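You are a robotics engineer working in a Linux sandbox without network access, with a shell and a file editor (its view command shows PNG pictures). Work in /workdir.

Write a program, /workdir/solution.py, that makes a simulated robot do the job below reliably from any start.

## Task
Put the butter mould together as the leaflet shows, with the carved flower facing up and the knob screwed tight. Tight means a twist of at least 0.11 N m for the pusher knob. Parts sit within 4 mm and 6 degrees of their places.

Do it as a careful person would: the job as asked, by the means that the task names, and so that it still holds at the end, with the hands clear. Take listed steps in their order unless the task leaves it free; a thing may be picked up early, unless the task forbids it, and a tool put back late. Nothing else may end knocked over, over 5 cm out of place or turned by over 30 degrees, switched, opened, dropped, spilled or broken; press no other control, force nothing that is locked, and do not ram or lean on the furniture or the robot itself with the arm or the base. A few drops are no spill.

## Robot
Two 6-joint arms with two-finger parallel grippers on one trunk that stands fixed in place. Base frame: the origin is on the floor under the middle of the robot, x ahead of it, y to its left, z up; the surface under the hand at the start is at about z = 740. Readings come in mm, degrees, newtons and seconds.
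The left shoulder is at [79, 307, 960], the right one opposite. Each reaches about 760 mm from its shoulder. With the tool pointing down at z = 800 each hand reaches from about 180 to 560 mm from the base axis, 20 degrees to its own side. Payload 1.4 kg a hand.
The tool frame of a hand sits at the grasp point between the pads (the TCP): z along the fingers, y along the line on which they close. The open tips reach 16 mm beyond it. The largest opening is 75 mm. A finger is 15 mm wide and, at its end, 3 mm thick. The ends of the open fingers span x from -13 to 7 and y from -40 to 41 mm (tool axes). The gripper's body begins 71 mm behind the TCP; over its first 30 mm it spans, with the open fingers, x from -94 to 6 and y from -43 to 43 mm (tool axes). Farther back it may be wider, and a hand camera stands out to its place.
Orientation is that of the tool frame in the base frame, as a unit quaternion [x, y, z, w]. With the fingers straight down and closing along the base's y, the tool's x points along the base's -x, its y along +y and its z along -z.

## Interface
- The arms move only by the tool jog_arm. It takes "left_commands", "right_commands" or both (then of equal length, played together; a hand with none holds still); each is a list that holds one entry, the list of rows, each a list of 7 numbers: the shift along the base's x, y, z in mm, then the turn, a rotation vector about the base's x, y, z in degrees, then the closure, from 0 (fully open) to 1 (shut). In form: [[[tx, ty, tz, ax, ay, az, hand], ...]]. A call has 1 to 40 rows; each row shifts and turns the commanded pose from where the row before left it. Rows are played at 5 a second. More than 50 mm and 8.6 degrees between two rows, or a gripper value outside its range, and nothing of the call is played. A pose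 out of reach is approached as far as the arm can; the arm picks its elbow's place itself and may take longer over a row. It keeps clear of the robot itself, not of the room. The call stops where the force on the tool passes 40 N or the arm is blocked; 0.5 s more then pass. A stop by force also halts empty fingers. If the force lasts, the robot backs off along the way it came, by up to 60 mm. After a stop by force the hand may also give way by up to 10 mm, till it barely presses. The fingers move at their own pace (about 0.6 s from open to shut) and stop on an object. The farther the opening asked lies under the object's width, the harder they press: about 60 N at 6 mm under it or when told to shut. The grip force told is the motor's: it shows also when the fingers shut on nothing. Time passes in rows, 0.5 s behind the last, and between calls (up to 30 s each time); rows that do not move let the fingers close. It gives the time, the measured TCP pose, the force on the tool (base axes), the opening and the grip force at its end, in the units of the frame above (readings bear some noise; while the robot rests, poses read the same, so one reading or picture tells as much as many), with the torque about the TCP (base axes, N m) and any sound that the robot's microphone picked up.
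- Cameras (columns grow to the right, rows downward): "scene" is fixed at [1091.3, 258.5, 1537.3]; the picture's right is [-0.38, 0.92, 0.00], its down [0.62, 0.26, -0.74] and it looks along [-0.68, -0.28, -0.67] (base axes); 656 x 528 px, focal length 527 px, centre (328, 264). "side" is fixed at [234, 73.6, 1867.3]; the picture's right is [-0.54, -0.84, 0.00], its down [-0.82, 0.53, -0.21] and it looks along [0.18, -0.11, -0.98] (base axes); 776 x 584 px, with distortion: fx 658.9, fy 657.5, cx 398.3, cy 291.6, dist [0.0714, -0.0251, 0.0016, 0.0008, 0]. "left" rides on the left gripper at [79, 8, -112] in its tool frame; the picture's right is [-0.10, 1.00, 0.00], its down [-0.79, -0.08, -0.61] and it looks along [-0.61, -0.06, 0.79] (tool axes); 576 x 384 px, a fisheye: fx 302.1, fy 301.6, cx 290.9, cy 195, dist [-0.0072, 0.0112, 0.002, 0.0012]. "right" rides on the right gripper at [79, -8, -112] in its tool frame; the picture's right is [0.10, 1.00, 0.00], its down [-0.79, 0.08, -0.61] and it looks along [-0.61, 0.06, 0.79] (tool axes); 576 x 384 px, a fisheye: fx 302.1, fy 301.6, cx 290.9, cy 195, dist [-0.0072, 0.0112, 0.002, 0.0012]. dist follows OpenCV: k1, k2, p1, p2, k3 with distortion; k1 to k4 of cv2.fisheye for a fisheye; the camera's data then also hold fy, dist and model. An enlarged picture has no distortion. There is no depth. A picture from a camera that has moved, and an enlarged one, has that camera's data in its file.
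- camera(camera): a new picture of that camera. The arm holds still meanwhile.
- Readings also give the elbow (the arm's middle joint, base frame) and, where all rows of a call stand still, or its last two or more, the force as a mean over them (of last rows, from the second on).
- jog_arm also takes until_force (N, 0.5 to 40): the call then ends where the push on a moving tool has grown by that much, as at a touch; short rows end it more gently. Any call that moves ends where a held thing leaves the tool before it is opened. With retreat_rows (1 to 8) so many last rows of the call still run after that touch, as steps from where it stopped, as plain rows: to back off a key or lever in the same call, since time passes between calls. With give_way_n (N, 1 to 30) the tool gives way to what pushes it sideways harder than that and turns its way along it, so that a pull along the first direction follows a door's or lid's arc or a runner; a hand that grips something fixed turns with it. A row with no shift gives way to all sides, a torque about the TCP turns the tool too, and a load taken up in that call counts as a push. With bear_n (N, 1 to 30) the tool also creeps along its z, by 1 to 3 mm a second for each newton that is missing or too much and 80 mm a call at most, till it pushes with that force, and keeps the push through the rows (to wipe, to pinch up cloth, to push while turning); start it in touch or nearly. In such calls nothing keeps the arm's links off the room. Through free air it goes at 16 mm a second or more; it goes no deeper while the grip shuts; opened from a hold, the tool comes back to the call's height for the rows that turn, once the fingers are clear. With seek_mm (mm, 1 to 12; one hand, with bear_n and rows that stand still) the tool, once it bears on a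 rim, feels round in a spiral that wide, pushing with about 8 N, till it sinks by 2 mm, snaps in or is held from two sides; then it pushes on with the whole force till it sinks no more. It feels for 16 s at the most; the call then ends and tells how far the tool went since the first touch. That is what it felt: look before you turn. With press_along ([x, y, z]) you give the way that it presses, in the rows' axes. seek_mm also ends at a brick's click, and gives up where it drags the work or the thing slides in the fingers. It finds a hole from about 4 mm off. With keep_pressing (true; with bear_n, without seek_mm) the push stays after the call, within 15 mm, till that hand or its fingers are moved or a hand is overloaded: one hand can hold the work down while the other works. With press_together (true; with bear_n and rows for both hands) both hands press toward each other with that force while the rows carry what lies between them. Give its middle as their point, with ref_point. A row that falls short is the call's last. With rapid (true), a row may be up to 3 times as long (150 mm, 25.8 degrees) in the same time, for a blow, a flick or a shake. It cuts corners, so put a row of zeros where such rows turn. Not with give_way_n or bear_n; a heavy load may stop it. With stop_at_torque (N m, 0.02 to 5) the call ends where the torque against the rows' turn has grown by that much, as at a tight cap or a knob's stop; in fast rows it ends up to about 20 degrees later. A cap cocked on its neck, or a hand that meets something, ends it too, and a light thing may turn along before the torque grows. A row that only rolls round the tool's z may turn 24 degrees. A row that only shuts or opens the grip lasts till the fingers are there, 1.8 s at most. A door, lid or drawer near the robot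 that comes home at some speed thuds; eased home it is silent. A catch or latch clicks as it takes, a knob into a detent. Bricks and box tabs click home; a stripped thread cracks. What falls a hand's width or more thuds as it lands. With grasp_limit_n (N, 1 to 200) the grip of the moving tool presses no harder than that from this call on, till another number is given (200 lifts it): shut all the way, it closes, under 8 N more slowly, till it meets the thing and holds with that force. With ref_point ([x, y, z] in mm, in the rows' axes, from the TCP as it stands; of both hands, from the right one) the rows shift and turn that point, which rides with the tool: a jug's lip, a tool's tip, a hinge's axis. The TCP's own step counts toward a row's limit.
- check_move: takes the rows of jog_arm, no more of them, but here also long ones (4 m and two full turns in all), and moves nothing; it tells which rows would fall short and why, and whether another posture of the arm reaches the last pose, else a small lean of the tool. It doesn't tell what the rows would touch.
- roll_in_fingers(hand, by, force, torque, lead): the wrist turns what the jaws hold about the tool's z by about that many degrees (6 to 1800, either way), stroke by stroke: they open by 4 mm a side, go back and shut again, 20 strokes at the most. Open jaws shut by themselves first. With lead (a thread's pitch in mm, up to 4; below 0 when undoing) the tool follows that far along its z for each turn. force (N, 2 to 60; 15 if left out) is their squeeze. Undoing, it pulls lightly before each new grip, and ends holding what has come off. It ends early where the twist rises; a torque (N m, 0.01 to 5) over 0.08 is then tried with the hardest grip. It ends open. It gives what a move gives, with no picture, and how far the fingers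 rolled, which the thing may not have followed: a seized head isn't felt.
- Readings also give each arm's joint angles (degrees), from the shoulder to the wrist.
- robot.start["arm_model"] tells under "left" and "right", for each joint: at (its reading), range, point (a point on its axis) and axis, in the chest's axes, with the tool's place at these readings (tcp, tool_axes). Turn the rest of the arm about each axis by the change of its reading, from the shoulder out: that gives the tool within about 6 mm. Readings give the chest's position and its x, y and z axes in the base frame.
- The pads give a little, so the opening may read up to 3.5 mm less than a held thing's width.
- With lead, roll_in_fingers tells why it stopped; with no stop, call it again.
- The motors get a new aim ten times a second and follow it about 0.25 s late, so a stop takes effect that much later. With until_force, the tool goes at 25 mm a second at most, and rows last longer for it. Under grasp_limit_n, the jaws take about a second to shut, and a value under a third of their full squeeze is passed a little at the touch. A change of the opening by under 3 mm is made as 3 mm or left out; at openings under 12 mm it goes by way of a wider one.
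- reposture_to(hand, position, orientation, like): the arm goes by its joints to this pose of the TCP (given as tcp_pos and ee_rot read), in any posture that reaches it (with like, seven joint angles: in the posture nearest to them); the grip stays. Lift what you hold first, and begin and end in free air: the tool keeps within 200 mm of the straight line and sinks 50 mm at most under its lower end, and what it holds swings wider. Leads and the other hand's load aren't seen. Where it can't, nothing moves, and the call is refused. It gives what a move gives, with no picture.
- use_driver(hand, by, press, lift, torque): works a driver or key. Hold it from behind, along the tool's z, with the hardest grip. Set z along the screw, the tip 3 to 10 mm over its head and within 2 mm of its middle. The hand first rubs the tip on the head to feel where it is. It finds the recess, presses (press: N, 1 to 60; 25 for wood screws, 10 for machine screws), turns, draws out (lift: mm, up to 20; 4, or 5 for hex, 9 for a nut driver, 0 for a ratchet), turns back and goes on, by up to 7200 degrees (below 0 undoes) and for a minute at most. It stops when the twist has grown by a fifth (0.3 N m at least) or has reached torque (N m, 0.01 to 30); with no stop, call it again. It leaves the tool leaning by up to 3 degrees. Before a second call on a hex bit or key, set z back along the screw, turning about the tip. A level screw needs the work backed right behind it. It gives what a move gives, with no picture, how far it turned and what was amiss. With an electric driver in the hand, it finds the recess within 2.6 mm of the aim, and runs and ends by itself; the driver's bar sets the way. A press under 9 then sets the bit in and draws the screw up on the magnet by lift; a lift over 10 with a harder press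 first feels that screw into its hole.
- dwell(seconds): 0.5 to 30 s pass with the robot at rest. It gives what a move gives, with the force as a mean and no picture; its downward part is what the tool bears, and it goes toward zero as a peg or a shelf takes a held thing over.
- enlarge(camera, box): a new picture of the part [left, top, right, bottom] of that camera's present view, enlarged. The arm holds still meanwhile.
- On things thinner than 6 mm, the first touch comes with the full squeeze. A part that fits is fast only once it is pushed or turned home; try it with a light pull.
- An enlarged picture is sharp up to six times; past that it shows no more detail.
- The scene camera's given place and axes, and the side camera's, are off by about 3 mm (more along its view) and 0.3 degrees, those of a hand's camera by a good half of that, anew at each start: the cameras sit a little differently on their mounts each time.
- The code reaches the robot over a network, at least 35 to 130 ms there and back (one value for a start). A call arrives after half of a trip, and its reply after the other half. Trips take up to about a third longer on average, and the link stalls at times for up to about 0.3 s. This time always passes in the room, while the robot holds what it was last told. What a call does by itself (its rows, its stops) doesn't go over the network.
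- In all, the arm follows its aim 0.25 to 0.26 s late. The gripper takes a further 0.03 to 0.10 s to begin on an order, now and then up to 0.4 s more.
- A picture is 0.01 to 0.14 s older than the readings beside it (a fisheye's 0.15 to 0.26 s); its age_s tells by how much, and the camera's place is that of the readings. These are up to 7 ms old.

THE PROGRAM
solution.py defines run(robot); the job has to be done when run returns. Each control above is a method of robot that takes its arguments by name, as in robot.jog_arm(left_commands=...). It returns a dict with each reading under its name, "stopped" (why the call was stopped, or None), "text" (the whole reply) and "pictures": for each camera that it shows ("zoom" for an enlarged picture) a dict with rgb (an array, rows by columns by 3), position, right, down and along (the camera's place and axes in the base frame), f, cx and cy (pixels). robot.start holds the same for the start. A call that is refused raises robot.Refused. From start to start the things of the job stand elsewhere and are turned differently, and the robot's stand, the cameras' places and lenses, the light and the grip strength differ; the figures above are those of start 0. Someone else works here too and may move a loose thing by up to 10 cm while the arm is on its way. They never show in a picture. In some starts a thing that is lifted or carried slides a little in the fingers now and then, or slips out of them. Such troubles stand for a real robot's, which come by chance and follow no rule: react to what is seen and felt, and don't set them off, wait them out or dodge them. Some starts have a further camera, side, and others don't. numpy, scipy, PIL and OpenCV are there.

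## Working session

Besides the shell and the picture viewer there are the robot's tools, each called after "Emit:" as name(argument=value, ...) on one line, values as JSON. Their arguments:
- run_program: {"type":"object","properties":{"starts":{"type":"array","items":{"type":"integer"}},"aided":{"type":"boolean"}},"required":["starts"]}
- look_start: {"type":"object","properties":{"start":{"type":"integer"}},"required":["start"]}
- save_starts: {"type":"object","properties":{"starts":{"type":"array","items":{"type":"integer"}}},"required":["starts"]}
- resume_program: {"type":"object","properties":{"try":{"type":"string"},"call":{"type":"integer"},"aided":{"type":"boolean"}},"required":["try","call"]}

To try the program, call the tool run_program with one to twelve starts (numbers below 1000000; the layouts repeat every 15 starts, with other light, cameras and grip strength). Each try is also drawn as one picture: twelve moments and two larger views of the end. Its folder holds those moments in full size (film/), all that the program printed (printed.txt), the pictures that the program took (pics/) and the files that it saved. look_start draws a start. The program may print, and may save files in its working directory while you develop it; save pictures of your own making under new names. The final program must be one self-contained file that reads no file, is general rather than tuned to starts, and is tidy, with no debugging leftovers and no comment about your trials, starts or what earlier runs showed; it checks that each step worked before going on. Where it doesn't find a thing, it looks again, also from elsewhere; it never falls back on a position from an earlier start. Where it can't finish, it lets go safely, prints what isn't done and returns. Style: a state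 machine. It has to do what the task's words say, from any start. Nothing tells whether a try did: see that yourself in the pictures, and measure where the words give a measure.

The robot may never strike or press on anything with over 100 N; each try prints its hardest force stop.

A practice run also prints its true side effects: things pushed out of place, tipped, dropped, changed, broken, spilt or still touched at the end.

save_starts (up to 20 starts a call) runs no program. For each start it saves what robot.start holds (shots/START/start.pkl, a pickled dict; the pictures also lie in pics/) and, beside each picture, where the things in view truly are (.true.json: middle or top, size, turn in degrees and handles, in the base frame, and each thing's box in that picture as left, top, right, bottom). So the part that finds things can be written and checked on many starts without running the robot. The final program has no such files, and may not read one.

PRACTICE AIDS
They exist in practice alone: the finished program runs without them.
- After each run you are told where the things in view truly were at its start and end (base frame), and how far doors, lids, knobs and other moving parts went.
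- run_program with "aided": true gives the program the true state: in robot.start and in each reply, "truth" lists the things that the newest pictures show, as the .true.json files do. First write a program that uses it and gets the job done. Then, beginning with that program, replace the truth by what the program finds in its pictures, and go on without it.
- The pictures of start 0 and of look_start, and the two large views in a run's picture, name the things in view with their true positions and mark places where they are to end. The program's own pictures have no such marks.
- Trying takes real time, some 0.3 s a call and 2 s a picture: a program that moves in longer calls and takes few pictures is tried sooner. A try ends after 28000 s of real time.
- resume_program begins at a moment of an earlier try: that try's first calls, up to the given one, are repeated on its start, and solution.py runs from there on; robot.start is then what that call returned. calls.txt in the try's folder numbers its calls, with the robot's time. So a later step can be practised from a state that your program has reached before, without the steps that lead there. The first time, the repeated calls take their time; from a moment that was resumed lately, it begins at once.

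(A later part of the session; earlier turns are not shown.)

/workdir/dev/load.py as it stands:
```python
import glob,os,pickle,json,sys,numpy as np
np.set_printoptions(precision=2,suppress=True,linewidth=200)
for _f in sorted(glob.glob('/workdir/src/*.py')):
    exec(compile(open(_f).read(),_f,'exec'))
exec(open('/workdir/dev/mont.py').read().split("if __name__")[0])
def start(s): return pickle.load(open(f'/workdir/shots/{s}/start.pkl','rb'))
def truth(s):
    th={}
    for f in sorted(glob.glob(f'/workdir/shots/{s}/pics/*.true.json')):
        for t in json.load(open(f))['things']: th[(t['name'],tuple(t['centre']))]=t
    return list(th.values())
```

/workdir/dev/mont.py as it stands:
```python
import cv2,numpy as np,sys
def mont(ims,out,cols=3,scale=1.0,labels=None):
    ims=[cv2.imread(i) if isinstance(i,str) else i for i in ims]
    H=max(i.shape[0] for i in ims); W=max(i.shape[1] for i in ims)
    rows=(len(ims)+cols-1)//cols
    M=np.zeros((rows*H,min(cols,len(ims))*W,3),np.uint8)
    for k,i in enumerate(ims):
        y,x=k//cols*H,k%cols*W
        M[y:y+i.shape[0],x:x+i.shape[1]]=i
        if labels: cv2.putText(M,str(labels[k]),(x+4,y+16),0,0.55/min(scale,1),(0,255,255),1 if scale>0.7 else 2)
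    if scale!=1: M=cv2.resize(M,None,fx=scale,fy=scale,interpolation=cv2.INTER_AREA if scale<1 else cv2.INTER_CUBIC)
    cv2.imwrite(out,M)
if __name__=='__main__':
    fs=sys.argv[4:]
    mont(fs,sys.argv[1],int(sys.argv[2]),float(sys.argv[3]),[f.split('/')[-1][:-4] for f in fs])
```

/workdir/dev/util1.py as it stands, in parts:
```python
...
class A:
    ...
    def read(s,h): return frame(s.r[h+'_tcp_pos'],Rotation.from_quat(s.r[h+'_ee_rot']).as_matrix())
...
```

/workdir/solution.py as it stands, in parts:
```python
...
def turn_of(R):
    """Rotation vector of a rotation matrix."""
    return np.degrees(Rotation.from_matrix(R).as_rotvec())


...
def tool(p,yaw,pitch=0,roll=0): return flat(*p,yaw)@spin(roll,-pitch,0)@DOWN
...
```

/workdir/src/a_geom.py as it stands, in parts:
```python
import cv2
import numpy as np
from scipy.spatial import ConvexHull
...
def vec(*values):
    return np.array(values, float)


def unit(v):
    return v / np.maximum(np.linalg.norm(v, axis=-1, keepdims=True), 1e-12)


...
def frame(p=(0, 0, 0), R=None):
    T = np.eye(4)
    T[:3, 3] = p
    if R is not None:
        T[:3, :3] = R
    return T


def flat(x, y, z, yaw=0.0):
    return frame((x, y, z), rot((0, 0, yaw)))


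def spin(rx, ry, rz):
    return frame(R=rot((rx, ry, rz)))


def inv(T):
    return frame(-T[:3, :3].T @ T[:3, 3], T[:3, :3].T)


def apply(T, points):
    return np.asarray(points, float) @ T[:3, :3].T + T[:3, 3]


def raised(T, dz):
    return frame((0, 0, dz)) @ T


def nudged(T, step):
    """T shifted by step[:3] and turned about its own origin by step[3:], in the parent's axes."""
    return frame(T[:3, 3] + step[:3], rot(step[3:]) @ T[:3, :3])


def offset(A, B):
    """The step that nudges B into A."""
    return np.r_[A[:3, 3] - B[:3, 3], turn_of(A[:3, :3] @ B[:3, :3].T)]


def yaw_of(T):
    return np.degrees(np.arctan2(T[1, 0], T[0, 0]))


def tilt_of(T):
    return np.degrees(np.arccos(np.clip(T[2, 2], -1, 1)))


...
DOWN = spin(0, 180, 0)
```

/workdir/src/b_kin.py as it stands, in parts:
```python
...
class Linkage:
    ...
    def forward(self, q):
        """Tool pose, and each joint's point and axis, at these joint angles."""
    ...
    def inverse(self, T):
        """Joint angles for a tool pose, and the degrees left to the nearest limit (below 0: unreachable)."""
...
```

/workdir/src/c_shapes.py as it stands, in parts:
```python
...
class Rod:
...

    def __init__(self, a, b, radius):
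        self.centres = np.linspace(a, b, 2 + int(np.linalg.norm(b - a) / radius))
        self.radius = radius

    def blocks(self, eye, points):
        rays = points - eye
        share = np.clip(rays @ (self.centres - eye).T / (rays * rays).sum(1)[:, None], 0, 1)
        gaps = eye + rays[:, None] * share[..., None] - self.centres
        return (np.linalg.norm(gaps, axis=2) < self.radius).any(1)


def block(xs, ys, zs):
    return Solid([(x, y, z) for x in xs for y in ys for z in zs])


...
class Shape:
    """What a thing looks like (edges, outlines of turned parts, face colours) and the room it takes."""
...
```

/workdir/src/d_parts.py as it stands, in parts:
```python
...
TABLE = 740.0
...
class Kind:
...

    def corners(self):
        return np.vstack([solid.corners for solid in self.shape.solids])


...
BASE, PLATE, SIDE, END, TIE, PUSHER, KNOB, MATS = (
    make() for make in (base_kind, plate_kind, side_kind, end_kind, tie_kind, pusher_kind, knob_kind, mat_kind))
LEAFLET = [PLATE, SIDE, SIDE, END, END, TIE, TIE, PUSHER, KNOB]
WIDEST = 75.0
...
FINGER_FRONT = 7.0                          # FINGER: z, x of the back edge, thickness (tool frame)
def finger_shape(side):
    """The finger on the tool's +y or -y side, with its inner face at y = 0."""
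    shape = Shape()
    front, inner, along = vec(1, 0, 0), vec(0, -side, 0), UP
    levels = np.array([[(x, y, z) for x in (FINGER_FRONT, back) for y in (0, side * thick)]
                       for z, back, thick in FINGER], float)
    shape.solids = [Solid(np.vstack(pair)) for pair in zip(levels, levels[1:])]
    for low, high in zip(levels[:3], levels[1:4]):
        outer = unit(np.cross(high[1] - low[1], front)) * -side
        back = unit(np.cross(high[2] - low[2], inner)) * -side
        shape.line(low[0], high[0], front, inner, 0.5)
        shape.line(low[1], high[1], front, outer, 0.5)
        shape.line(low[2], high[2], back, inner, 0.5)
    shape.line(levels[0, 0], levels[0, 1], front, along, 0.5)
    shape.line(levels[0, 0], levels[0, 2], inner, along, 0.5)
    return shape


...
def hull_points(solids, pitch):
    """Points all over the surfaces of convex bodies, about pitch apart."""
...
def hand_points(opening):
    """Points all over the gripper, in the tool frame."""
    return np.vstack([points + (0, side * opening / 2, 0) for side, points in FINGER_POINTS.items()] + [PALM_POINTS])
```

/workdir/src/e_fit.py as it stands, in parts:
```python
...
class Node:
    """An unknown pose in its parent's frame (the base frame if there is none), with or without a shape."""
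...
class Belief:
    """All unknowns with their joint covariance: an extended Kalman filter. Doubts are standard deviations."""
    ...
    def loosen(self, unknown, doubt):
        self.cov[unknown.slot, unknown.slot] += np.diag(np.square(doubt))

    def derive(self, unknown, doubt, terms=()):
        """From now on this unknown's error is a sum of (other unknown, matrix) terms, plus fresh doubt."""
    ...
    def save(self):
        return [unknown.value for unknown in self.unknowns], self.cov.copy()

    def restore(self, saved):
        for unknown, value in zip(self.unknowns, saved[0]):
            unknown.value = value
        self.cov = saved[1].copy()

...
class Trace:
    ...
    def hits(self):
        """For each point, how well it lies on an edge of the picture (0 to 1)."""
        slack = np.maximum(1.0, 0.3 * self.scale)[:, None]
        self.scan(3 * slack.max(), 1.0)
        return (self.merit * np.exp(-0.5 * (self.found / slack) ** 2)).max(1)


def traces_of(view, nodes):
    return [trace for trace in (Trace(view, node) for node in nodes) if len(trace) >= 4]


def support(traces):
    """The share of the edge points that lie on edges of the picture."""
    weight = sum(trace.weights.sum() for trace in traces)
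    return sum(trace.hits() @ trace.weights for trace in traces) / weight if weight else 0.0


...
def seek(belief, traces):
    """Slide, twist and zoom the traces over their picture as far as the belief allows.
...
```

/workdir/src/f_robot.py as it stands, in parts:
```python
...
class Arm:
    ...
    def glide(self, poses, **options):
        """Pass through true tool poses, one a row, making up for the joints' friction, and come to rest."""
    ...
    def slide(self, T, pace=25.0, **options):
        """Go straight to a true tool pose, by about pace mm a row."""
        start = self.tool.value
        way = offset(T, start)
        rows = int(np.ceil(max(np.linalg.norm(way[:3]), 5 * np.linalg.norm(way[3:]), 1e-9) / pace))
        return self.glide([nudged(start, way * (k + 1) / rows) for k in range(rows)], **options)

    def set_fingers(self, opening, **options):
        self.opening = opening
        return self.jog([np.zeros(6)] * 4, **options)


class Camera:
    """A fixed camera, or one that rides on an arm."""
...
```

```bash
cd /workdir && sed -i 's/back = unit(np.cross(high\[2\] - low\[2\], inner)) \* -side/back = unit(np.cross(high[2] - low[2], inner)) * side/' src/d_parts.py && python3 - <<'EOF'
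s=open('src/c_shapes.py').read()
s=s.replace('''        return (np.linalg.norm(gaps, axis=2) < self.radius).any(1)
''','''        return (np.linalg.norm(gaps, axis=2) < self.girth).any(1)

    def distance(self, points):
        return np.linalg.norm(points[:, None] - self.centres, axis=2).min(1) - self.girth
''').replace('''    def __init__(self, a, b, radius):
        self.centres = np.linspace(a, b, 2 + int(np.linalg.norm(b - a) / radius))
        self.radius = radius
''','''    def __init__(self, a, b, girth):
        length = np.linalg.norm(b - a)
        self.centres, self.girth = np.linspace(a, b, 2 + int(length / girth)), girth
        self.middle, self.radius = (a + b) / 2, length / 2 + girth
''')
open('src/c_shapes.py','w').write(s)
s=open('src/d_parts.py').read()
s=s.replace('''    def corners(self):
        return np.vstack([solid.corners for solid in self.shape.solids])
''','''    @cached_property
    def corners(self):
        return np.vstack([solid.corners for solid in self.shape.solids])

    @cached_property
    def points(self):
        return hull_points(self.shape.solids, 6.0)

    def twins(self, pose):
        """The poses in which the part looks the same."""
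        return [pose @ spin(0, 0, yaw) for yaw in np.arange(0, 360, self.period or 360)]
''')
open('src/d_parts.py','w').write(s)
s=open('src/a_geom.py').read()
s=s.replace("import cv2\n","from functools import cached_property\n\nimport cv2\n",1)
open('src/a_geom.py','w').write(s)
EOF
cat > src/g_world.py <<'EOF'


# ---------------------------------------------------------------- what is where

class Thing(Node):
    """A part or a mat. Its parent is a tool while it is held, and the base board once it is fitted."""

    def __init__(self, kind, pose):
        super().__init__(pose, shape=kind.shape)
        self.kind = kind

    def box(self, margin=0.0):
        """Corners of the box round it, in the base frame."""
        x, y, z = self.kind.size
        x, y = x / 2 + margin, y / 2 + margin
        return apply(self.pose, [(a, b, c) for a in (-x, x) for b in (-y, y) for c in (-margin, z + margin)])


def fixture(pose, *solids):
    node = Node(pose, shape=Shape())
    node.shape.solids = list(solids)
    return node


class World:
    """The robot's picture of itself and of the things on the table."""

    SEEN = 0.5                                            # least support for a shape to count as seen
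    RESTING = vec(8, 8, 0.2, 0.1, 0.1, 6)                 # doubts about a thing that lies flat,
    LEANING = vec(8, 8, 4, 6, 6, 6)                       # one that may lean on an edge,
    GRIPPED = vec(2, 0.3, 2, 0.8, 2.5, 0.8)               # and one in the fingers (tool axes)
    SLIPPED = vec(6, 1, 6, 2, 7, 2)
    FITTED = vec(0.5, 0.5, 0.5, 0.4, 0.4, 0.4)

    def __init__(self, robot):
        self.robot, self.belief = robot, Belief()
        self.arms = [Arm(robot, name, self.belief) for name in ('right', 'left')]
        for arm in self.arms:
            arm.camera = Camera(robot, arm.name, self.belief, arm)
        self.fixed_cameras = [Camera(robot, name, self.belief) for name in ('scene', 'side')
                              if name in robot.start['pictures']]
        self.things = []
        self.fixtures = [fixture(np.eye(4), block((-100, 140), (-450, 450), (TABLE, TABLE + 100)))]

    def of_kind(self, kind):
        return [thing for thing in self.things if thing.kind is kind]

    @property
    def base(self):
        return self.of_kind(BASE)[0]

    def family(self, root):
        return [root] + [thing for thing in self.things if thing.parent is root]

    def add(self, kind, pose, doubt):
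        self.things.append(self.belief.add(Thing(kind, pose), doubt))
        return self.things[-1]

    def attach(self, thing, parent, doubt, pose=None):
        """Give a thing a new parent (None: the table), and start afresh with its pose."""
        pose = thing.pose if pose is None else pose
        thing.parent, thing.value = parent, inv(parent.pose) @ pose if parent else pose
        self.belief.derive(thing, doubt)

    def covers(self):
        return self.things + [node for arm in self.arms for node in (arm.tool, arm.links, *arm.fingers.values())]

    def lock(self, view, root, stray=None):
        """Fit a thing, with all that is fitted on it, to a view. stray: how far it may have moved unnoticed.

        Returns how well the picture bears it out; None if it is hidden there.
        """
        belief = self.belief
        nodes = root if isinstance(root, list) else self.family(root)
        if sum(trace.weights.sum() for trace in traces_of(view, nodes)) < 14:
            return None
        before, results = belief.save(), []
        for doubt in (None,) if stray is None else (None, stray):
            belief.restore(before)
            if doubt is not None:
                belief.loosen(nodes[0], doubt)
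            prior = belief.save()
            for hint in seek(belief, traces_of(view, nodes)) or [None]:
                surprise = fit(belief, view, nodes, hint)
                found = support(traces_of(view, nodes))
                results.append((found - 0.04 * (doubt is not None) - 0.0015 * surprise ** 2, found, belief.save(), doubt is not None, surprise))
                belief.restore(prior)
        score, found, after, loose, surprise = max(results, key=lambda result: result[0])
        belief.restore(after if score > self.SEEN else before)
        self.last = (loose, surprise, [round(r[1], 2) for r in results])
        return score

    def stray(self, thing):
        if thing.parent is None:
            return vec(10, 10, 0.3, 0.3, 0.3, 5)
        return self.SLIPPED

    def look(self, cameras, things, points=None):
        """Look at things with these cameras. Returns for each thing its best support, 0 if it didn't show."""
        points = np.vstack([thing.box(8) for thing in things]) if points is None else points
        best = dict.fromkeys(things, 0.0)
        for camera in cameras:
            view = camera.view(points, self.covers())
            if view is None:
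                continue
            if camera.arm:
                self.lock(view, list(camera.arm.fingers.values()))
            for thing in things:
                best[thing] = max(best[thing], self.lock(view, thing, self.stray(thing)) or 0.0)
        return best
EOF
cat > src/h_plan.py <<'EOF'


# ---------------------------------------------------------------- planning grips and ways

class Grip:
    """A way to hold a part: the tool's pose in the part's frame, and the width between the fingers."""

    def __init__(self, pose, width, cost):
        self.pose, self.width, self.cost = pose, width, cost

    @property
    def wide(self):
        return min(self.width + 18, WIDEST)

    @property
    def loose(self):
        return self.width + 7


def pinch(yaw, tilt, shift, tip_height):
    """Tool pose over a part, tilted about the line of closing, with the lowest finger corner at a height."""
    T = spin(0, 0, yaw) @ DOWN @ spin(0, tilt, 0)
    lowest = apply(T, [(FINGER_FRONT, 0, 16), (-8, 0, 16)])[:, 2].min()
    pad = apply(T, (-1, 0, 6))
    return frame((shift - pad[0], -pad[1], tip_height - lowest)) @ T


def grips_of(kind):
    tilts = (0, -10, 10, -20, 20, -28, 28, -35, 35)
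    if kind in (PUSHER, KNOB):
        width, tip = (22, 32) if kind is PUSHER else (42, 11)
        return [Grip(pinch(yaw, tilt, 0, tip), width, abs(tilt) / 12) for yaw in range(0, 360, 15) for tilt in tilts]
    tips, shifts = {PLATE: ((4,), (0, 10, 18, 26, 34)), SIDE: ((30,), (0, 12, 24, 36)),
                    END: ((36, 42), (0, 5, 10, 15)), TIE: ((3,), (0, 8, 16))}[kind]
    return [Grip(pinch(yaw, tilt, shift, tip), kind.size[1], abs(tilt) / 20 + abs(shift) / 25 + (tip - tips[0]) / 15)
            for yaw in (0, 180) for tilt in tilts for tip in tips for shift in {*shifts, *(-s for s in shifts)}]


GRIPS = {kind: grips_of(kind) for kind in set(LEAFLET)}


def gap(points, nodes, limit=40.0):
    """The distance from the points to the nearest of the nodes' solids, up to a limit."""
    low, high = points.min(0), points.max(0)
    for node in nodes:
        pose, own = node.pose, None
        for solid in node.shape.solids:
            middle = apply(pose, solid.middle)
            if np.linalg.norm(middle - np.clip(middle, low, high)) < solid.radius + limit:
                own = apply(inv(pose), points) if own is None else own
                near = own[((own - solid.middle) ** 2).sum(1) < (solid.radius + limit) ** 2]
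                limit = min(limit, solid.distance(near).min(initial=limit))
    return limit


class Move:
    """A part's trip in one grip: to its seat, or to a free spot from where another grip can take it."""

    def __init__(self, arm, grip, goal, seated):
        self.arm, self.grip, self.goal, self.seated = arm, grip, goal, seated


class Planner:
    ROOM = 3.0                              # degrees to keep from the joints' limits
    HOVER = 45.0                            # a grip is taken and left by a straight way of this length
    RESTAGING = 2.5                         # the cost of putting a part down and taking it anew

    def __init__(self, world):
        self.world = world

    def obstacles(self, *leaving):
        return [node for node in self.world.things + self.world.fixtures if node not in leaving]

    def reach_cost(self, arm, T, rise):
        """The cost of working at T and up to rise over it; infinite out of reach."""
        room = min(arm.room(T), arm.room(raised(T, rise)))
        return np.inf if room < self.ROOM else max(0.0, 1 - room / 15)

    def crowd_cost(self, part, pose, T, opening):
        """The cost of the hand's nearness to things, at T and on its way up, with the part at this pose."""
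        points = apply(T, hand_points(opening))
        if points[:, 2].min() < TABLE + 2 or gap(points, [Node(pose, shape=part.shape)], 3) < 2:
            return np.inf
        others = self.obstacles(part)
        mats = self.world.of_kind(MATS)
        if gap(points, mats, 3) < 1.5:
            return np.inf
        others = [node for node in others if node not in mats]
        least = min(gap(points + (0, 0, rise), others, 12) for rise in (0, 15, 35))
        return np.inf if least < 2 else (12 - least) ** 2 / 50

    def cheapest(self, options, crowding):
        """The best of (cost, option) pairs after crowding(option), which is slow to work out, is added."""
        best = (np.inf, None)
        for cost, option in sorted(options, key=lambda pair: pair[0]):
            if cost >= best[0]:
                break
            best = min(best, (cost + crowding(option), option), key=lambda pair: pair[0])
        return best

    def plan(self, part, seats, may_restage=True):
        """The next move that brings a part nearer to one of the seats (poses in the base board's frame)."""
        world, kind = self.world, part.kind
        known = {}

        def crowd(pose, grip, opening):
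            key = (pose.tobytes(), grip, opening)
            if key not in known:
                known[key] = self.crowd_cost(part, pose, pose @ grip.pose, opening)
            return known[key]

        holds = [(arm, grip) for arm in world.arms for grip in GRIPS[kind]]
        picks = {(arm, grip): self.reach_cost(arm, part.pose @ grip.pose, self.HOVER) for arm, grip in holds}
        goals = [goal for seat in seats for goal in (
            kind.twins(seat) if kind.period else [seat @ spin(0, 0, yaw) for yaw in range(0, 360, 30)])]
        ends = []
        for arm, grip in holds:
            if kind is not KNOB or tilt_of(grip.pose @ DOWN) < 1:
                for goal in goals:
                    cost = grip.cost + self.reach_cost(arm, world.base.pose @ goal @ grip.pose, kind.entry + 15)
                    if cost < np.inf:
                        ends.append((cost, Move(arm, grip, goal, True)))

        def at_seat(move):
            return crowd(world.base.pose @ move.goal, move.grip, move.grip.loose)

        def at_pick(move):
            return crowd(part.pose, move.grip, move.grip.wide)

        direct = self.cheapest([(cost + picks[m.arm, m.grip], m) for cost, m in ends], lambda m: at_seat(m) + at_pick(m))
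        last_cost, last = self.cheapest(ends, at_seat)
        if last is None or not may_restage or direct[0] < last_cost + self.RESTAGING:
            return direct[1]
        options = []
        firsts = sorted((pair for pair in holds if picks[pair] < np.inf), key=lambda pair: picks[pair] + pair[1].cost)
        firsts = [pair for pair in firsts if crowd(part.pose, pair[1], pair[1].wide) < np.inf][:12]
        for spot_cost, spot in self.spots(part):
            cost = min(self.reach_cost(last.arm, twin @ last.grip.pose, self.HOVER) for twin in kind.twins(spot))
            for arm, grip in firsts if cost < np.inf else ():
                total = spot_cost + cost + 0.5 * grip.cost + picks[arm, grip]
                options.append((total + self.reach_cost(arm, spot @ grip.pose, self.HOVER), Move(arm, grip, spot, False)))

        def restaging(move):
            again = min(crowd(twin, last.grip, last.grip.wide) + self.reach_cost(last.arm, twin @ last.grip.pose, self.HOVER)
                        for twin in kind.twins(move.goal))
            return at_pick(move) + crowd(move.goal, move.grip, move.grip.wide) + again

        staged = self.cheapest(options, restaging)
        return staged[1] if staged[0] + last_cost + self.RESTAGING < direct[0] else direct[1]

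    def spots(self, part):
        """Free places on the bare table near the robot, as (cost, pose) pairs."""
        others = self.obstacles(part)
        found = []
        for x in range(240, 401, 40):
            for y in range(-240, 241, 40):
                for yaw in range(0, 360, 30):
                    pose = flat(x, y, TABLE, yaw)
                    free = gap(apply(pose, part.kind.points[::3]), others, 50)
                    if free > 20:
                        found.append(((50 - free) / 40 + np.hypot(x - 310, y) / 250, pose))
        return sorted(found, key=lambda pair: pair[0])[:120]

    def aloft(self, arm, T, height):
        """T raised to a height, and drawn in toward the shoulder as far as the reach needs it."""
        T = raised(T, max(0.0, height - T[2, 3]))
        inward = unit(np.r_[arm.linkage.foot[:2] - T[:2, 3], 0])
        for pull in range(0, 200, 10):
            if arm.room(frame(inward * pull) @ T) >= self.ROOM - 1:
                return frame(inward * pull) @ T
        return None

    def route(self, arm, goal):
        """Poses, one a row, that lead the hand and its load up, across and down to a goal; None if there are none."""
        start, error = arm.tool.value, offset(arm.tool.value, arm.read)
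        points = hand_points(arm.opening)
        if arm.load:
            points = np.vstack([points, apply(arm.load.value, arm.load.kind.points)])
        other = next(a for a in self.world.arms if a is not arm)
        things = self.obstacles(arm.load)

        def clearance(T):
            placed = apply(T, points)
            return min(gap(placed, things, 25), placed[:, 2].min() - TABLE, gap(placed[::5], [other.tool, other.links], 60) - 25)

        def swing(A, B):
            qa, qb = (arm.linkage.inverse(nudged(T, -error))[0] for T in (A, B))
            count = 2 + int(np.abs(qb - qa).max() / 2.0)
            return [nudged(arm.linkage.forward(q)[0], error) for q in np.linspace(qa, qb, count)]

        def line(A, B):
            way = offset(B, A)
            return [nudged(A, way * share) for share in np.linspace(0, 1, 2 + int(np.linalg.norm(way[:3]) / 10))]

        ends = clearance(start), clearance(goal)
        for height in np.arange(min(start[2, 3], goal[2, 3]), TABLE + 330, 20):
            up, down = self.aloft(arm, start, height), self.aloft(arm, goal, height)
            if up is None or down is None:
                continue
            path = line(start, up) + swing(up, down) + line(down, goal)
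            gone = np.r_[0, np.cumsum([np.linalg.norm(offset(a, b) * (1, 1, 1, 2, 2, 2)) for a, b in zip(path, path[1:])])]
            needs = np.minimum(18, np.minimum(min(ends[0], 4) - 2 + gone / 6, min(ends[1], 4) - 2 + (gone[-1] - gone) / 6))
            if all(clearance(path[k]) >= needs[k] for k in np.argsort(np.abs(gone - gone[-1] / 2))):
                return self.paced(path, 30.0 if arm.load else 42.0)
        return None

    @staticmethod
    def paced(path, pace):
        """Poses along a path, one a row, with a soft start and stop."""
        steps = [offset(b, a) for a, b in zip(path, path[1:])]
        rows = np.r_[0, np.cumsum([max(np.linalg.norm(s[:3]) / pace, np.linalg.norm(s[3:]) / 7.5, 1e-6) for s in steps])]
        count = int(np.ceil(rows[-1])) + 2
        speeds = np.minimum(1, np.minimum(np.arange(count) + 0.7, count - np.arange(count) - 0.6) / 2)
        poses = []
        for mark in np.cumsum(speeds) / speeds.sum() * rows[-1]:
            k = min(np.searchsorted(rows, mark), len(steps)) - 1
            poses.append(nudged(path[k], steps[k] * (mark - rows[k]) / (rows[k + 1] - rows[k])))
        return poses
EOF
cat > dev/mock.py <<'EOF'
# kinematic stand-in for planning checks only
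exec(open('/workdir/dev/load.py').read())
import time
NAMES={'butter mould base':BASE,'carved flower plate':PLATE,'grooved side board':SIDE,'end board':END,'tie bar':TIE,'butter pusher':PUSHER,'pusher knob':KNOB,'mould parts board':MATS,'mould fittings board':MATS}
def true_pose(t):
    k=NAMES[t['name']]
    return flat(t['centre'][0],t['centre'][1],t['centre'][2]-t['size'][2]/2,t['yaw']+(90 if k in(END,TIE) else 0))
class Mock:
    def __init__(s,n): s.start=start(n)
def mock_world(n):
    w=World(Mock(n))
    for t in truth(n):
        if t['name'] in NAMES:
            T=true_pose(t)
            if NAMES[t['name']] is MATS: T[2,3]=740
            if t['tilt']: T[2,3]=749
            w.add(NAMES[t['name']],T,w.RESTING)
    return w
def gdesc(g):
    R=g.pose[:3,:3]; return 'yaw%4.0f tilt%3.0f sh%4.0f z%3.0f'%(yaw_of(g.pose),np.degrees(np.arcsin(R[2,0])),apply(g.pose,(-1,0,6))[0],g.pose[2,3])
EOF
cat > dev/plancheck.py <<'EOF'
exec(open('/workdir/dev/mock.py').read())
for n in map(int,sys.argv[1:]):
    w=mock_world(n); P=Planner(w); print('--- layout',n,w.base.pose[:2,3],round(yaw_of(w.base.pose)))
    free={k:list(k.seats) for k in LEAFLET}
    for kind in LEAFLET:
        part=[t for t in w.of_kind(kind) if t.parent is None][0]
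        for leg in range(3):
            t0=time.time(); m=P.plan(part,free[kind]); dt=time.time()-t0
            if m is None: print(kind.name,'NO PLAN',part.pose[:3,3],round(dt,1)); goal=free[kind][0]; break
            goal=m.goal; T=(w.base.pose@goal if m.seated else goal)
            print('%-12s %-5s %s -> %s %s  crowd %.1f %.1f  %.1fs'%(kind.name,m.arm.name,gdesc(m.grip),'seat' if m.seated else 'spot',np.r_[goal[:2,3],yaw_of(goal)].round(),P.crowd_cost(part,part.pose,part.pose@m.grip.pose,m.grip.wide),P.crowd_cost(part,T,T@m.grip.pose,m.grip.loose),dt))
            if m.seated: break
            part.value=goal
        w.attach(part,w.base,w.FITTED,w.base.pose@goal)
        free[kind]=[s for s in free[kind] if np.linalg.norm(s[:3,3]-goal[:3,3])>1]
EOF
OMP_NUM_THREADS=1 python3 dev/plancheck.py 0 1 2
```

```text
--- layout 0 [426. -87.] -133
flower plate right yaw  -0 tilt-28 sh   0 z 21 -> seat [0. 0. 0.]  crowd 0.0 1.3  0.5s
side board   left  yaw 180 tilt -0 sh   0 z 46 -> spot [280.  40. -90.]  crowd 0.0 0.0  0.8s
side board   right yaw  -0 tilt -0 sh   0 z 46 -> seat [  0. -36.   0.]  crowd 0.0 0.0  0.2s
side board   left  yaw  -0 tilt-10 sh   0 z 47 -> spot [280.  40.  90.]  crowd 0.0 0.0  0.7s
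side board   right yaw 180 tilt -0 sh   0 z 46 -> seat [  0.  36. 180.]  crowd 0.0 0.0  0.1s
end board    right yaw 180 tilt-20 sh   0 z 53 -> seat [-62.   0.  90.]  crowd 0.0 0.2  1.7s
end board    right yaw 180 tilt-20 sh   0 z 53 -> seat [62.  0. 90.]  crowd 0.0 0.2  1.1s
tie bar NO PLAN [593. -54. 740.] 1.0
tie bar      right yaw 180 tilt -0 sh   0 z 19 -> seat [80.  0. 90.]  crowd 0.0 1.6  0.6s
pusher       right yaw -90 tilt -0 sh   0 z 48 -> seat [0. 0. 0.]  crowd 0.0 0.3  0.5s
knob         right yaw  -0 tilt -0 sh   0 z 27 -> seat [ 0.  0. 30.]  crowd 0.0 0.0  0.2s
--- layout 1 [ 358. -139.] 1
flower plate left  yaw 180 tilt-20 sh   0 z 21 -> seat [0. 0. 0.]  crowd 0.0 1.3  0.6s
side board   left  yaw  -0 tilt-20 sh   0 z 47 -> seat [  0.  36. 180.]  crowd 0.0 0.0  0.2s
side board   left  yaw  -0 tilt 20 sh -12 z 48 -> seat [  0. -36.   0.]  crowd 0.0 0.4  0.7s
end board    right yaw 180 tilt-20 sh   0 z 53 -> seat [62.  0. 90.]  crowd 0.0 0.2  1.6s
end board    right yaw 180 tilt-20 sh   0 z 53 -> seat [-62.   0.  90.]  crowd 0.0 0.2  0.8s
tie bar NO PLAN [610. -59. 740.] 1.1
tie bar NO PLAN [ 638. -344.  749.] 0.7
pusher       right yaw -90 tilt -0 sh   0 z 48 -> seat [0. 0. 0.]  crowd 0.0 0.3  0.5s
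knob         right yaw -90 tilt -0 sh   0 z 27 -> seat [0. 0. 0.]  crowd 0.0 0.0  0.2s
--- layout 2 [ 395. -126.] 13
flower plate left  yaw 180 tilt-28 sh   0 z 21 -> seat [0. 0. 0.]  crowd 0.0 1.3  1.0s
side board   left  yaw  -0 tilt-28 sh   0 z 47 -> seat [  0.  36. 180.]  crowd 0.0 0.0  0.2s
side board   left  yaw 180 tilt-35 sh   0 z 47 -> spot [320.   0.  30.]  crowd 0.0 0.0  0.8s
side board   right yaw 180 tilt -0 sh   0 z 46 -> seat [  0. -36.   0.]  crowd 0.0 0.0  0.1s
end board    right yaw 180 tilt-20 sh   0 z 53 -> seat [-62.   0.  90.]  crowd 0.0 0.2  1.9s
end board    right yaw 180 tilt-20 sh   0 z 53 -> seat [62.  0. 90.]  crowd 0.0 0.2  1.0s
tie bar NO PLAN [ 605. -128.  740.] 1.3
tie bar      right yaw  -0 tilt-35 sh   0 z 20 -> seat [ 80.   0. -90.]  crowd 0.0 1.6  0.5s
pusher       right yaw  90 tilt -0 sh   0 z 48 -> seat [0. 0. 0.]  crowd 0.0 0.3  0.5s
knob         right yaw-135 tilt-28 sh   0 z 28 -> spot [320.   0.   0.]  crowd 0.0 0.0  0.8s
knob         right yaw 180 tilt -0 sh   0 z 27 -> seat [0. 0. 0.]  crowd 0.0 0.0  0.3s
```

```bash
cd /workdir && cat > dev/build.py <<'EOF'
# python3 dev/build.py [tail files...]  -> solution.py
import glob,sys
s=''.join(open(f).read() for f in sorted(glob.glob('/workdir/src/*.py')))
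for f in sys.argv[1:]: s+='\n\n'+open(f).read()
open('/workdir/solution.py','w').write(s)
compile(s,'solution.py','exec')
EOF
cat > dev/debug.py <<'EOF'
import pickle,time,os
np.set_printoptions(precision=1,suppress=True,linewidth=200)
NAMES={'butter mould base':BASE,'carved flower plate':PLATE,'grooved side board':SIDE,'end board':END,'tie bar':TIE,'butter pusher':PUSHER,'pusher knob':KNOB,'mould parts board':MATS,'mould fittings board':MATS}
def true_pose(t):
    k=NAMES[t['name']]
    T=flat(t['centre'][0],t['centre'][1],t['centre'][2]-t['size'][2]/2,t['yaw']+(90 if k in(END,TIE) else 0))
    if k is MATS: T[2,3]=740
    return T
LOGF=open('log.txt','w')
def log(*a): print(*a,file=LOGF,flush=True)
class Rec:
    def __init__(s,robot):
        s.robot=robot; s.Refused=robot.Refused; s.start=robot.start; s.n=0; s.f=open('calls.pkl','wb'); s.truth={}; s.t0=time.time(); s.keep('start',{},s.start)
    def keep(s,name,kw,r):
        pickle.dump((name,kw,r),s.f); s.f.flush()
        if 'truth' in r: s.last_truth=r['truth']
    def __getattr__(s,name):
        def call(**kw):
            s.n+=1
            r=getattr(s.robot,name)(**kw); s.keep(name,kw,r)
            if name not in('enlarge','camera'):
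                h=kw.get('hand') or ('left' if 'left_commands' in kw else 'right')
                rows=kw.get(h+'_commands',[[]])[0]
                extra=[l for l in r['text'].split('\n') if not l.startswith(('clock','left','right','chest'))]
                log('   #%d %s %s %d rows %s'%(s.n,name,h[0],len(rows),np.sum(rows,0)[:6] if rows else ''),{k:v for k,v in kw.items() if 'commands' not in k} or '','t',r.get('clock'),'p',r.get(h+'_tcp_pos'),'F',r.get(h+'_force'),'w',r.get(h+'_width'),r.get(h+'_finger_force'),r['stopped'] or '',' '.join(extra)[:400])
            return r
        return call
def overlay(view,nodes):
    im=np.clip(view.rgb[...,::-1]*1.2,0,255).astype(np.uint8).copy()
    for t in traces_of(view,nodes):
        for uv,h in zip(t.uv,t.hits()):
            cv2.circle(im,tuple(np.round(uv*16).astype(int)),14,(0,255,0) if h>0.35 else (255,0,255),-1,cv2.LINE_AA,4)
    return im
def p6(T): return np.r_[T[:3,3],turn_of(T[:3,:3])]
_lock=World.lock
def lock(self,view,root,stray=None):
    node=root[0] if isinstance(root,list) else root
    before=node.value; self.last=None; t0=time.time()
    s=_lock(self,view,root,stray)
    cam=[c.name for c in self.fixed_cameras+[a.camera for a in self.arms] if c.node is view.camera][0]
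    if not isinstance(root,list):
        log('     @%d %-5s %-12s'%(self.robot.n,cam,root.kind.name),'none' if s is None else '%.2f'%s,self.last and (self.last[0],round(self.last[1],1),self.last[2]),'d',offset(node.value,before),'%.1fs'%(time.time()-t0))
    else: view.fs=s
    view.drawn=getattr(view,'drawn',[])+(root if isinstance(root,list) else self.family(root))
    os.makedirs('ov',exist_ok=True)
    cv2.imwrite('ov/%03d_%s.jpg'%(self.robot.n,cam),overlay(view,view.drawn),[cv2.IMWRITE_JPEG_QUALITY,90])
    return s
World.lock=lock
def seed(world):
    for t in world.robot.start['truth']:
        if t['name'] in NAMES:
            T=true_pose(t)
            if t['tilt']: T[2,3]=745
            world.add(NAMES[t['name']],T,vec(2,2,3,5,5,2) if t['tilt'] else vec(1.5,1.5,.2,.1,.1,1))
EOF
cat > dev/exp1.py <<'EOF'
def misfit(w,part,goal): return offset(inv(w.base.pose)@part.pose,goal)
def travel(w,P,arm,T):
    path=P.route(arm,T)
    if path is None: log('NO ROUTE'); raise RuntimeError('no route')
    arm.glide(path); log('  arrived, err',offset(arm.tool.value,T))
def park(w,P,arm):
    s=1 if arm.name=='left' else -1
    travel(w,P,arm,flat(230,s*470,1000,s*45)@DOWN)
def pick(w,P,part,m):
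    arm=m.arm; arm.opening=m.grip.wide
    travel(w,P,arm,P.aloft(arm,part.pose@m.grip.pose,part.pose[2,3]+part.kind.size[2]+80))
    if w.look([arm.camera],[part])[part]<0.5: raise RuntimeError('not seen')
    travel(w,P,arm,raised(part.pose@m.grip.pose,part.kind.size[2]+24-m.grip.pose[2,3]))
    w.look([arm.camera],[part])
    T=part.pose@m.grip.pose
    log('  before descent',offset(arm.tool.value,T),'calib',offset(arm.tool.value,arm.read),'mount',arm.camera.node.value[:3,3])
    arm.slide(T,12)
    w.look([arm.camera],[part]); log('  at grasp',offset(arm.tool.value,part.pose@m.grip.pose))
    arm.set_fingers(0)
    L=inv(arm.tool.pose)@part.pose; L0=inv(m.grip.pose)
    w.attach(part,arm.tool,w.GRIPPED,arm.tool.pose@L0); arm.load=part
    arm.slide(raised(arm.tool.value,25),12)
    w.look([arm.camera]+w.fixed_cameras,[part]); log('  in hand',offset(part.value,L0))
def release(w,P,part,m):
    arm=m.arm
    arm.set_fingers(m.grip.loose); arm.load=None
    if m.seated: w.attach(part,w.base,vec(1,1,2,1,1,1))
    else: w.attach(part,None,w.RESTING,m.goal)
    arm.slide(raised(arm.tool.value,45),12)
    w.look([arm.camera]+w.fixed_cameras,[w.base if m.seated else part])
    log('  released',offset(part.value,m.goal))
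def stage(w,P,part,m):
    arm=m.arm
    travel(w,P,arm,raised(m.goal,20)@inv(part.value))
    w.look([arm.camera],[part])
    arm.slide(raised(m.goal,-2)@inv(part.value),6)
    release(w,P,part,m)
def insert(w,P,part,m):
    arm=m.arm; kind=part.kind; cams=[arm.camera]+w.fixed_cameras
    aim=lambda h: w.base.pose@raised(m.goal,h)@inv(part.value)
    def see(h):
        w.belief.loosen(part,(.3,.05,.3,.1,.3,.1)); w.belief.loosen(w.base,(.3,.3,0,0,0,.2))
        pts=np.vstack([part.box(8),apply(w.base.pose@m.goal,kind.corners)])
        for c in cams:
            w.look([c],[part,w.base],pts); log('  misfit h=%g %-5s'%(h,c.name),misfit(w,part,raised(m.goal,h)))
        return misfit(w,part,raised(m.goal,h))
    travel(w,P,arm,aim(kind.entry+20)); see(kind.entry+20)
    for k in range(4):
        arm.slide(aim(kind.entry+4),8); e=see(kind.entry+4)
        if np.abs(e[:2]).max()<0.5 and np.abs(e[3:]).max()<0.5: break
    hs=[h for h in (kind.entry-6,kind.entry-25,kind.entry-50) if h>3]+[-1]
    for h in hs:
        arm.slide(aim(h),5,until_force=25)
        w.belief.loosen(w.base,(1,1,.2,.1,.1,.5))
        e=see(h)
        if e[2]>5: log('BLOCKED'); raise RuntimeError('blocked')
    if kind is KNOB: return
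    release(w,P,part,m)
def run(robot):
    w=World(Rec(robot)); P=Planner(w); seed(w)
    log(robot.start['text'][:10], os.getcwd(), os.path.exists('/workdir/dev/load.py'))
    free={k:list(k.seats) for k in LEAFLET}
    last=None
    for a in w.arms: park(w,P,a)
    for t in [w.base]+w.things[1:3]: w.look(w.fixed_cameras,[t])
    for kind in LEAFLET:
        for leg in range(3):
            for part in [t for t in w.of_kind(kind) if t.parent is None]:
                m=P.plan(part,free[kind])
                if m: break
            if m is None: log('no plan'); break
            log('=====',kind.name,m.arm.name,m.seated,p6(m.grip.pose),p6(m.goal),'real',round(time.time()-w.robot.t0))
            if last and last is not m.arm: park(w,P,last)
            last=m.arm
            pick(w,P,part,m)
            if m.seated:
                insert(w,P,part,m); free[kind]=[s for s in free[kind] if np.linalg.norm(s[:3,3]-m.goal[:3,3])>1]; break
            stage(w,P,part,m)
EOF
python3 dev/build.py dev/debug.py dev/exp1.py
```

```text
(no output)
```

Emit:
run_program(starts=[0], aided=true)

```text
start 0: the program crashed; ended at 96 s after 71 calls; force stops 3, the hardest at 42 N; side effects: none; picture: runs/007_start0/film.png
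truly, at the start (base frame, mm): butter mould base middle [426.0, -87.0, 790.0], turned -133.0 degrees; carved flower plate middle [424.0, 118.0, 758.0], turned -163.0 degrees; grooved side board middle [507.0, 285.0, 779.0], turned -2.0 degrees; end board middle [381.0, -304.0, 779.0], turned -87.0 degrees; tie bar middle [593.0, -54.0, 747.0], turned 1.0 degrees; grooved side board middle [541.0, 215.0, 779.0], turned -171.0 degrees; end board middle [385.0, -374.0, 779.0], turned -87.0 degrees; tie bar middle [510.0, -361.0, 756.0], turned -94.0 degrees; butter pusher middle [292.0, -460.0, 781.0], turned 128.0 degrees; pusher knob middle [537.0, -519.0, 767.0], turned 47.0 degrees; mould fittings board middle [477.0, -398.0, 750.0], turned -87.0 degrees; yellow t-shirt middle [571.0, 518.0, 772.0], its own corners (two of the hem, then the upper outer ends) [[575.0, 439.0, 741.0], [567.0, 511.0, 741.0], [669.0, 567.0, 741.0], [494.0, 463.0, 741.0]], the middle of its top edge [593.0, 602.0, 745.0], 21% lying open; mould parts board middle [520.0, 215.0, 744.0], turned -90.0 degrees
truly, at the end (base frame, mm): butter mould base middle [256.0, -37.0, 790.0], turned 174.0 degrees; carved flower plate middle [428.0, -91.0, 749.0], turned -142.0 degrees; grooved side board middle [265.0, 37.0, 788.0], turned -88.0 degrees; end board middle [381.0, -304.0, 779.0], turned -87.0 degrees; tie bar middle [593.0, -54.0, 747.0], turned 1.0 degrees; grooved side board middle [541.0, 215.0, 779.0], turned -171.0 degrees; end board middle [385.0, -374.0, 779.0], turned -87.0 degrees; tie bar middle [510.0, -361.0, 756.0], turned -94.0 degrees; butter pusher middle [292.0, -460.0, 781.0], turned 128.0 degrees; pusher knob middle [537.0, -519.0, 767.0], turned 47.0 degrees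; mould parts board middle [520.0, 215.0, 744.0], turned -90.0 degrees; yellow t-shirt middle [571.0, 518.0, 772.0], its own corners (two of the hem, then the upper outer ends) [[575.0, 439.0, 741.0], [567.0, 511.0, 741.0], [669.0, 567.0, 741.0], [494.0, 463.0, 741.0]], the middle of its top edge [593.0, 602.0, 745.0], 21% lying open
Traceback (most recent call last):
  File "solution.py", line 1408, in run
    pick(w,P,part,m)
    ~~~~^^^^^^^^^^^^
  File "solution.py", line 1345, in pick
    if w.look([arm.camera],[part])[part]<0.5: raise RuntimeError('not seen')
                                              ^^^^^^^^^^^^^^^^^^^^^^^^^^^^^^
RuntimeError: not seen
```

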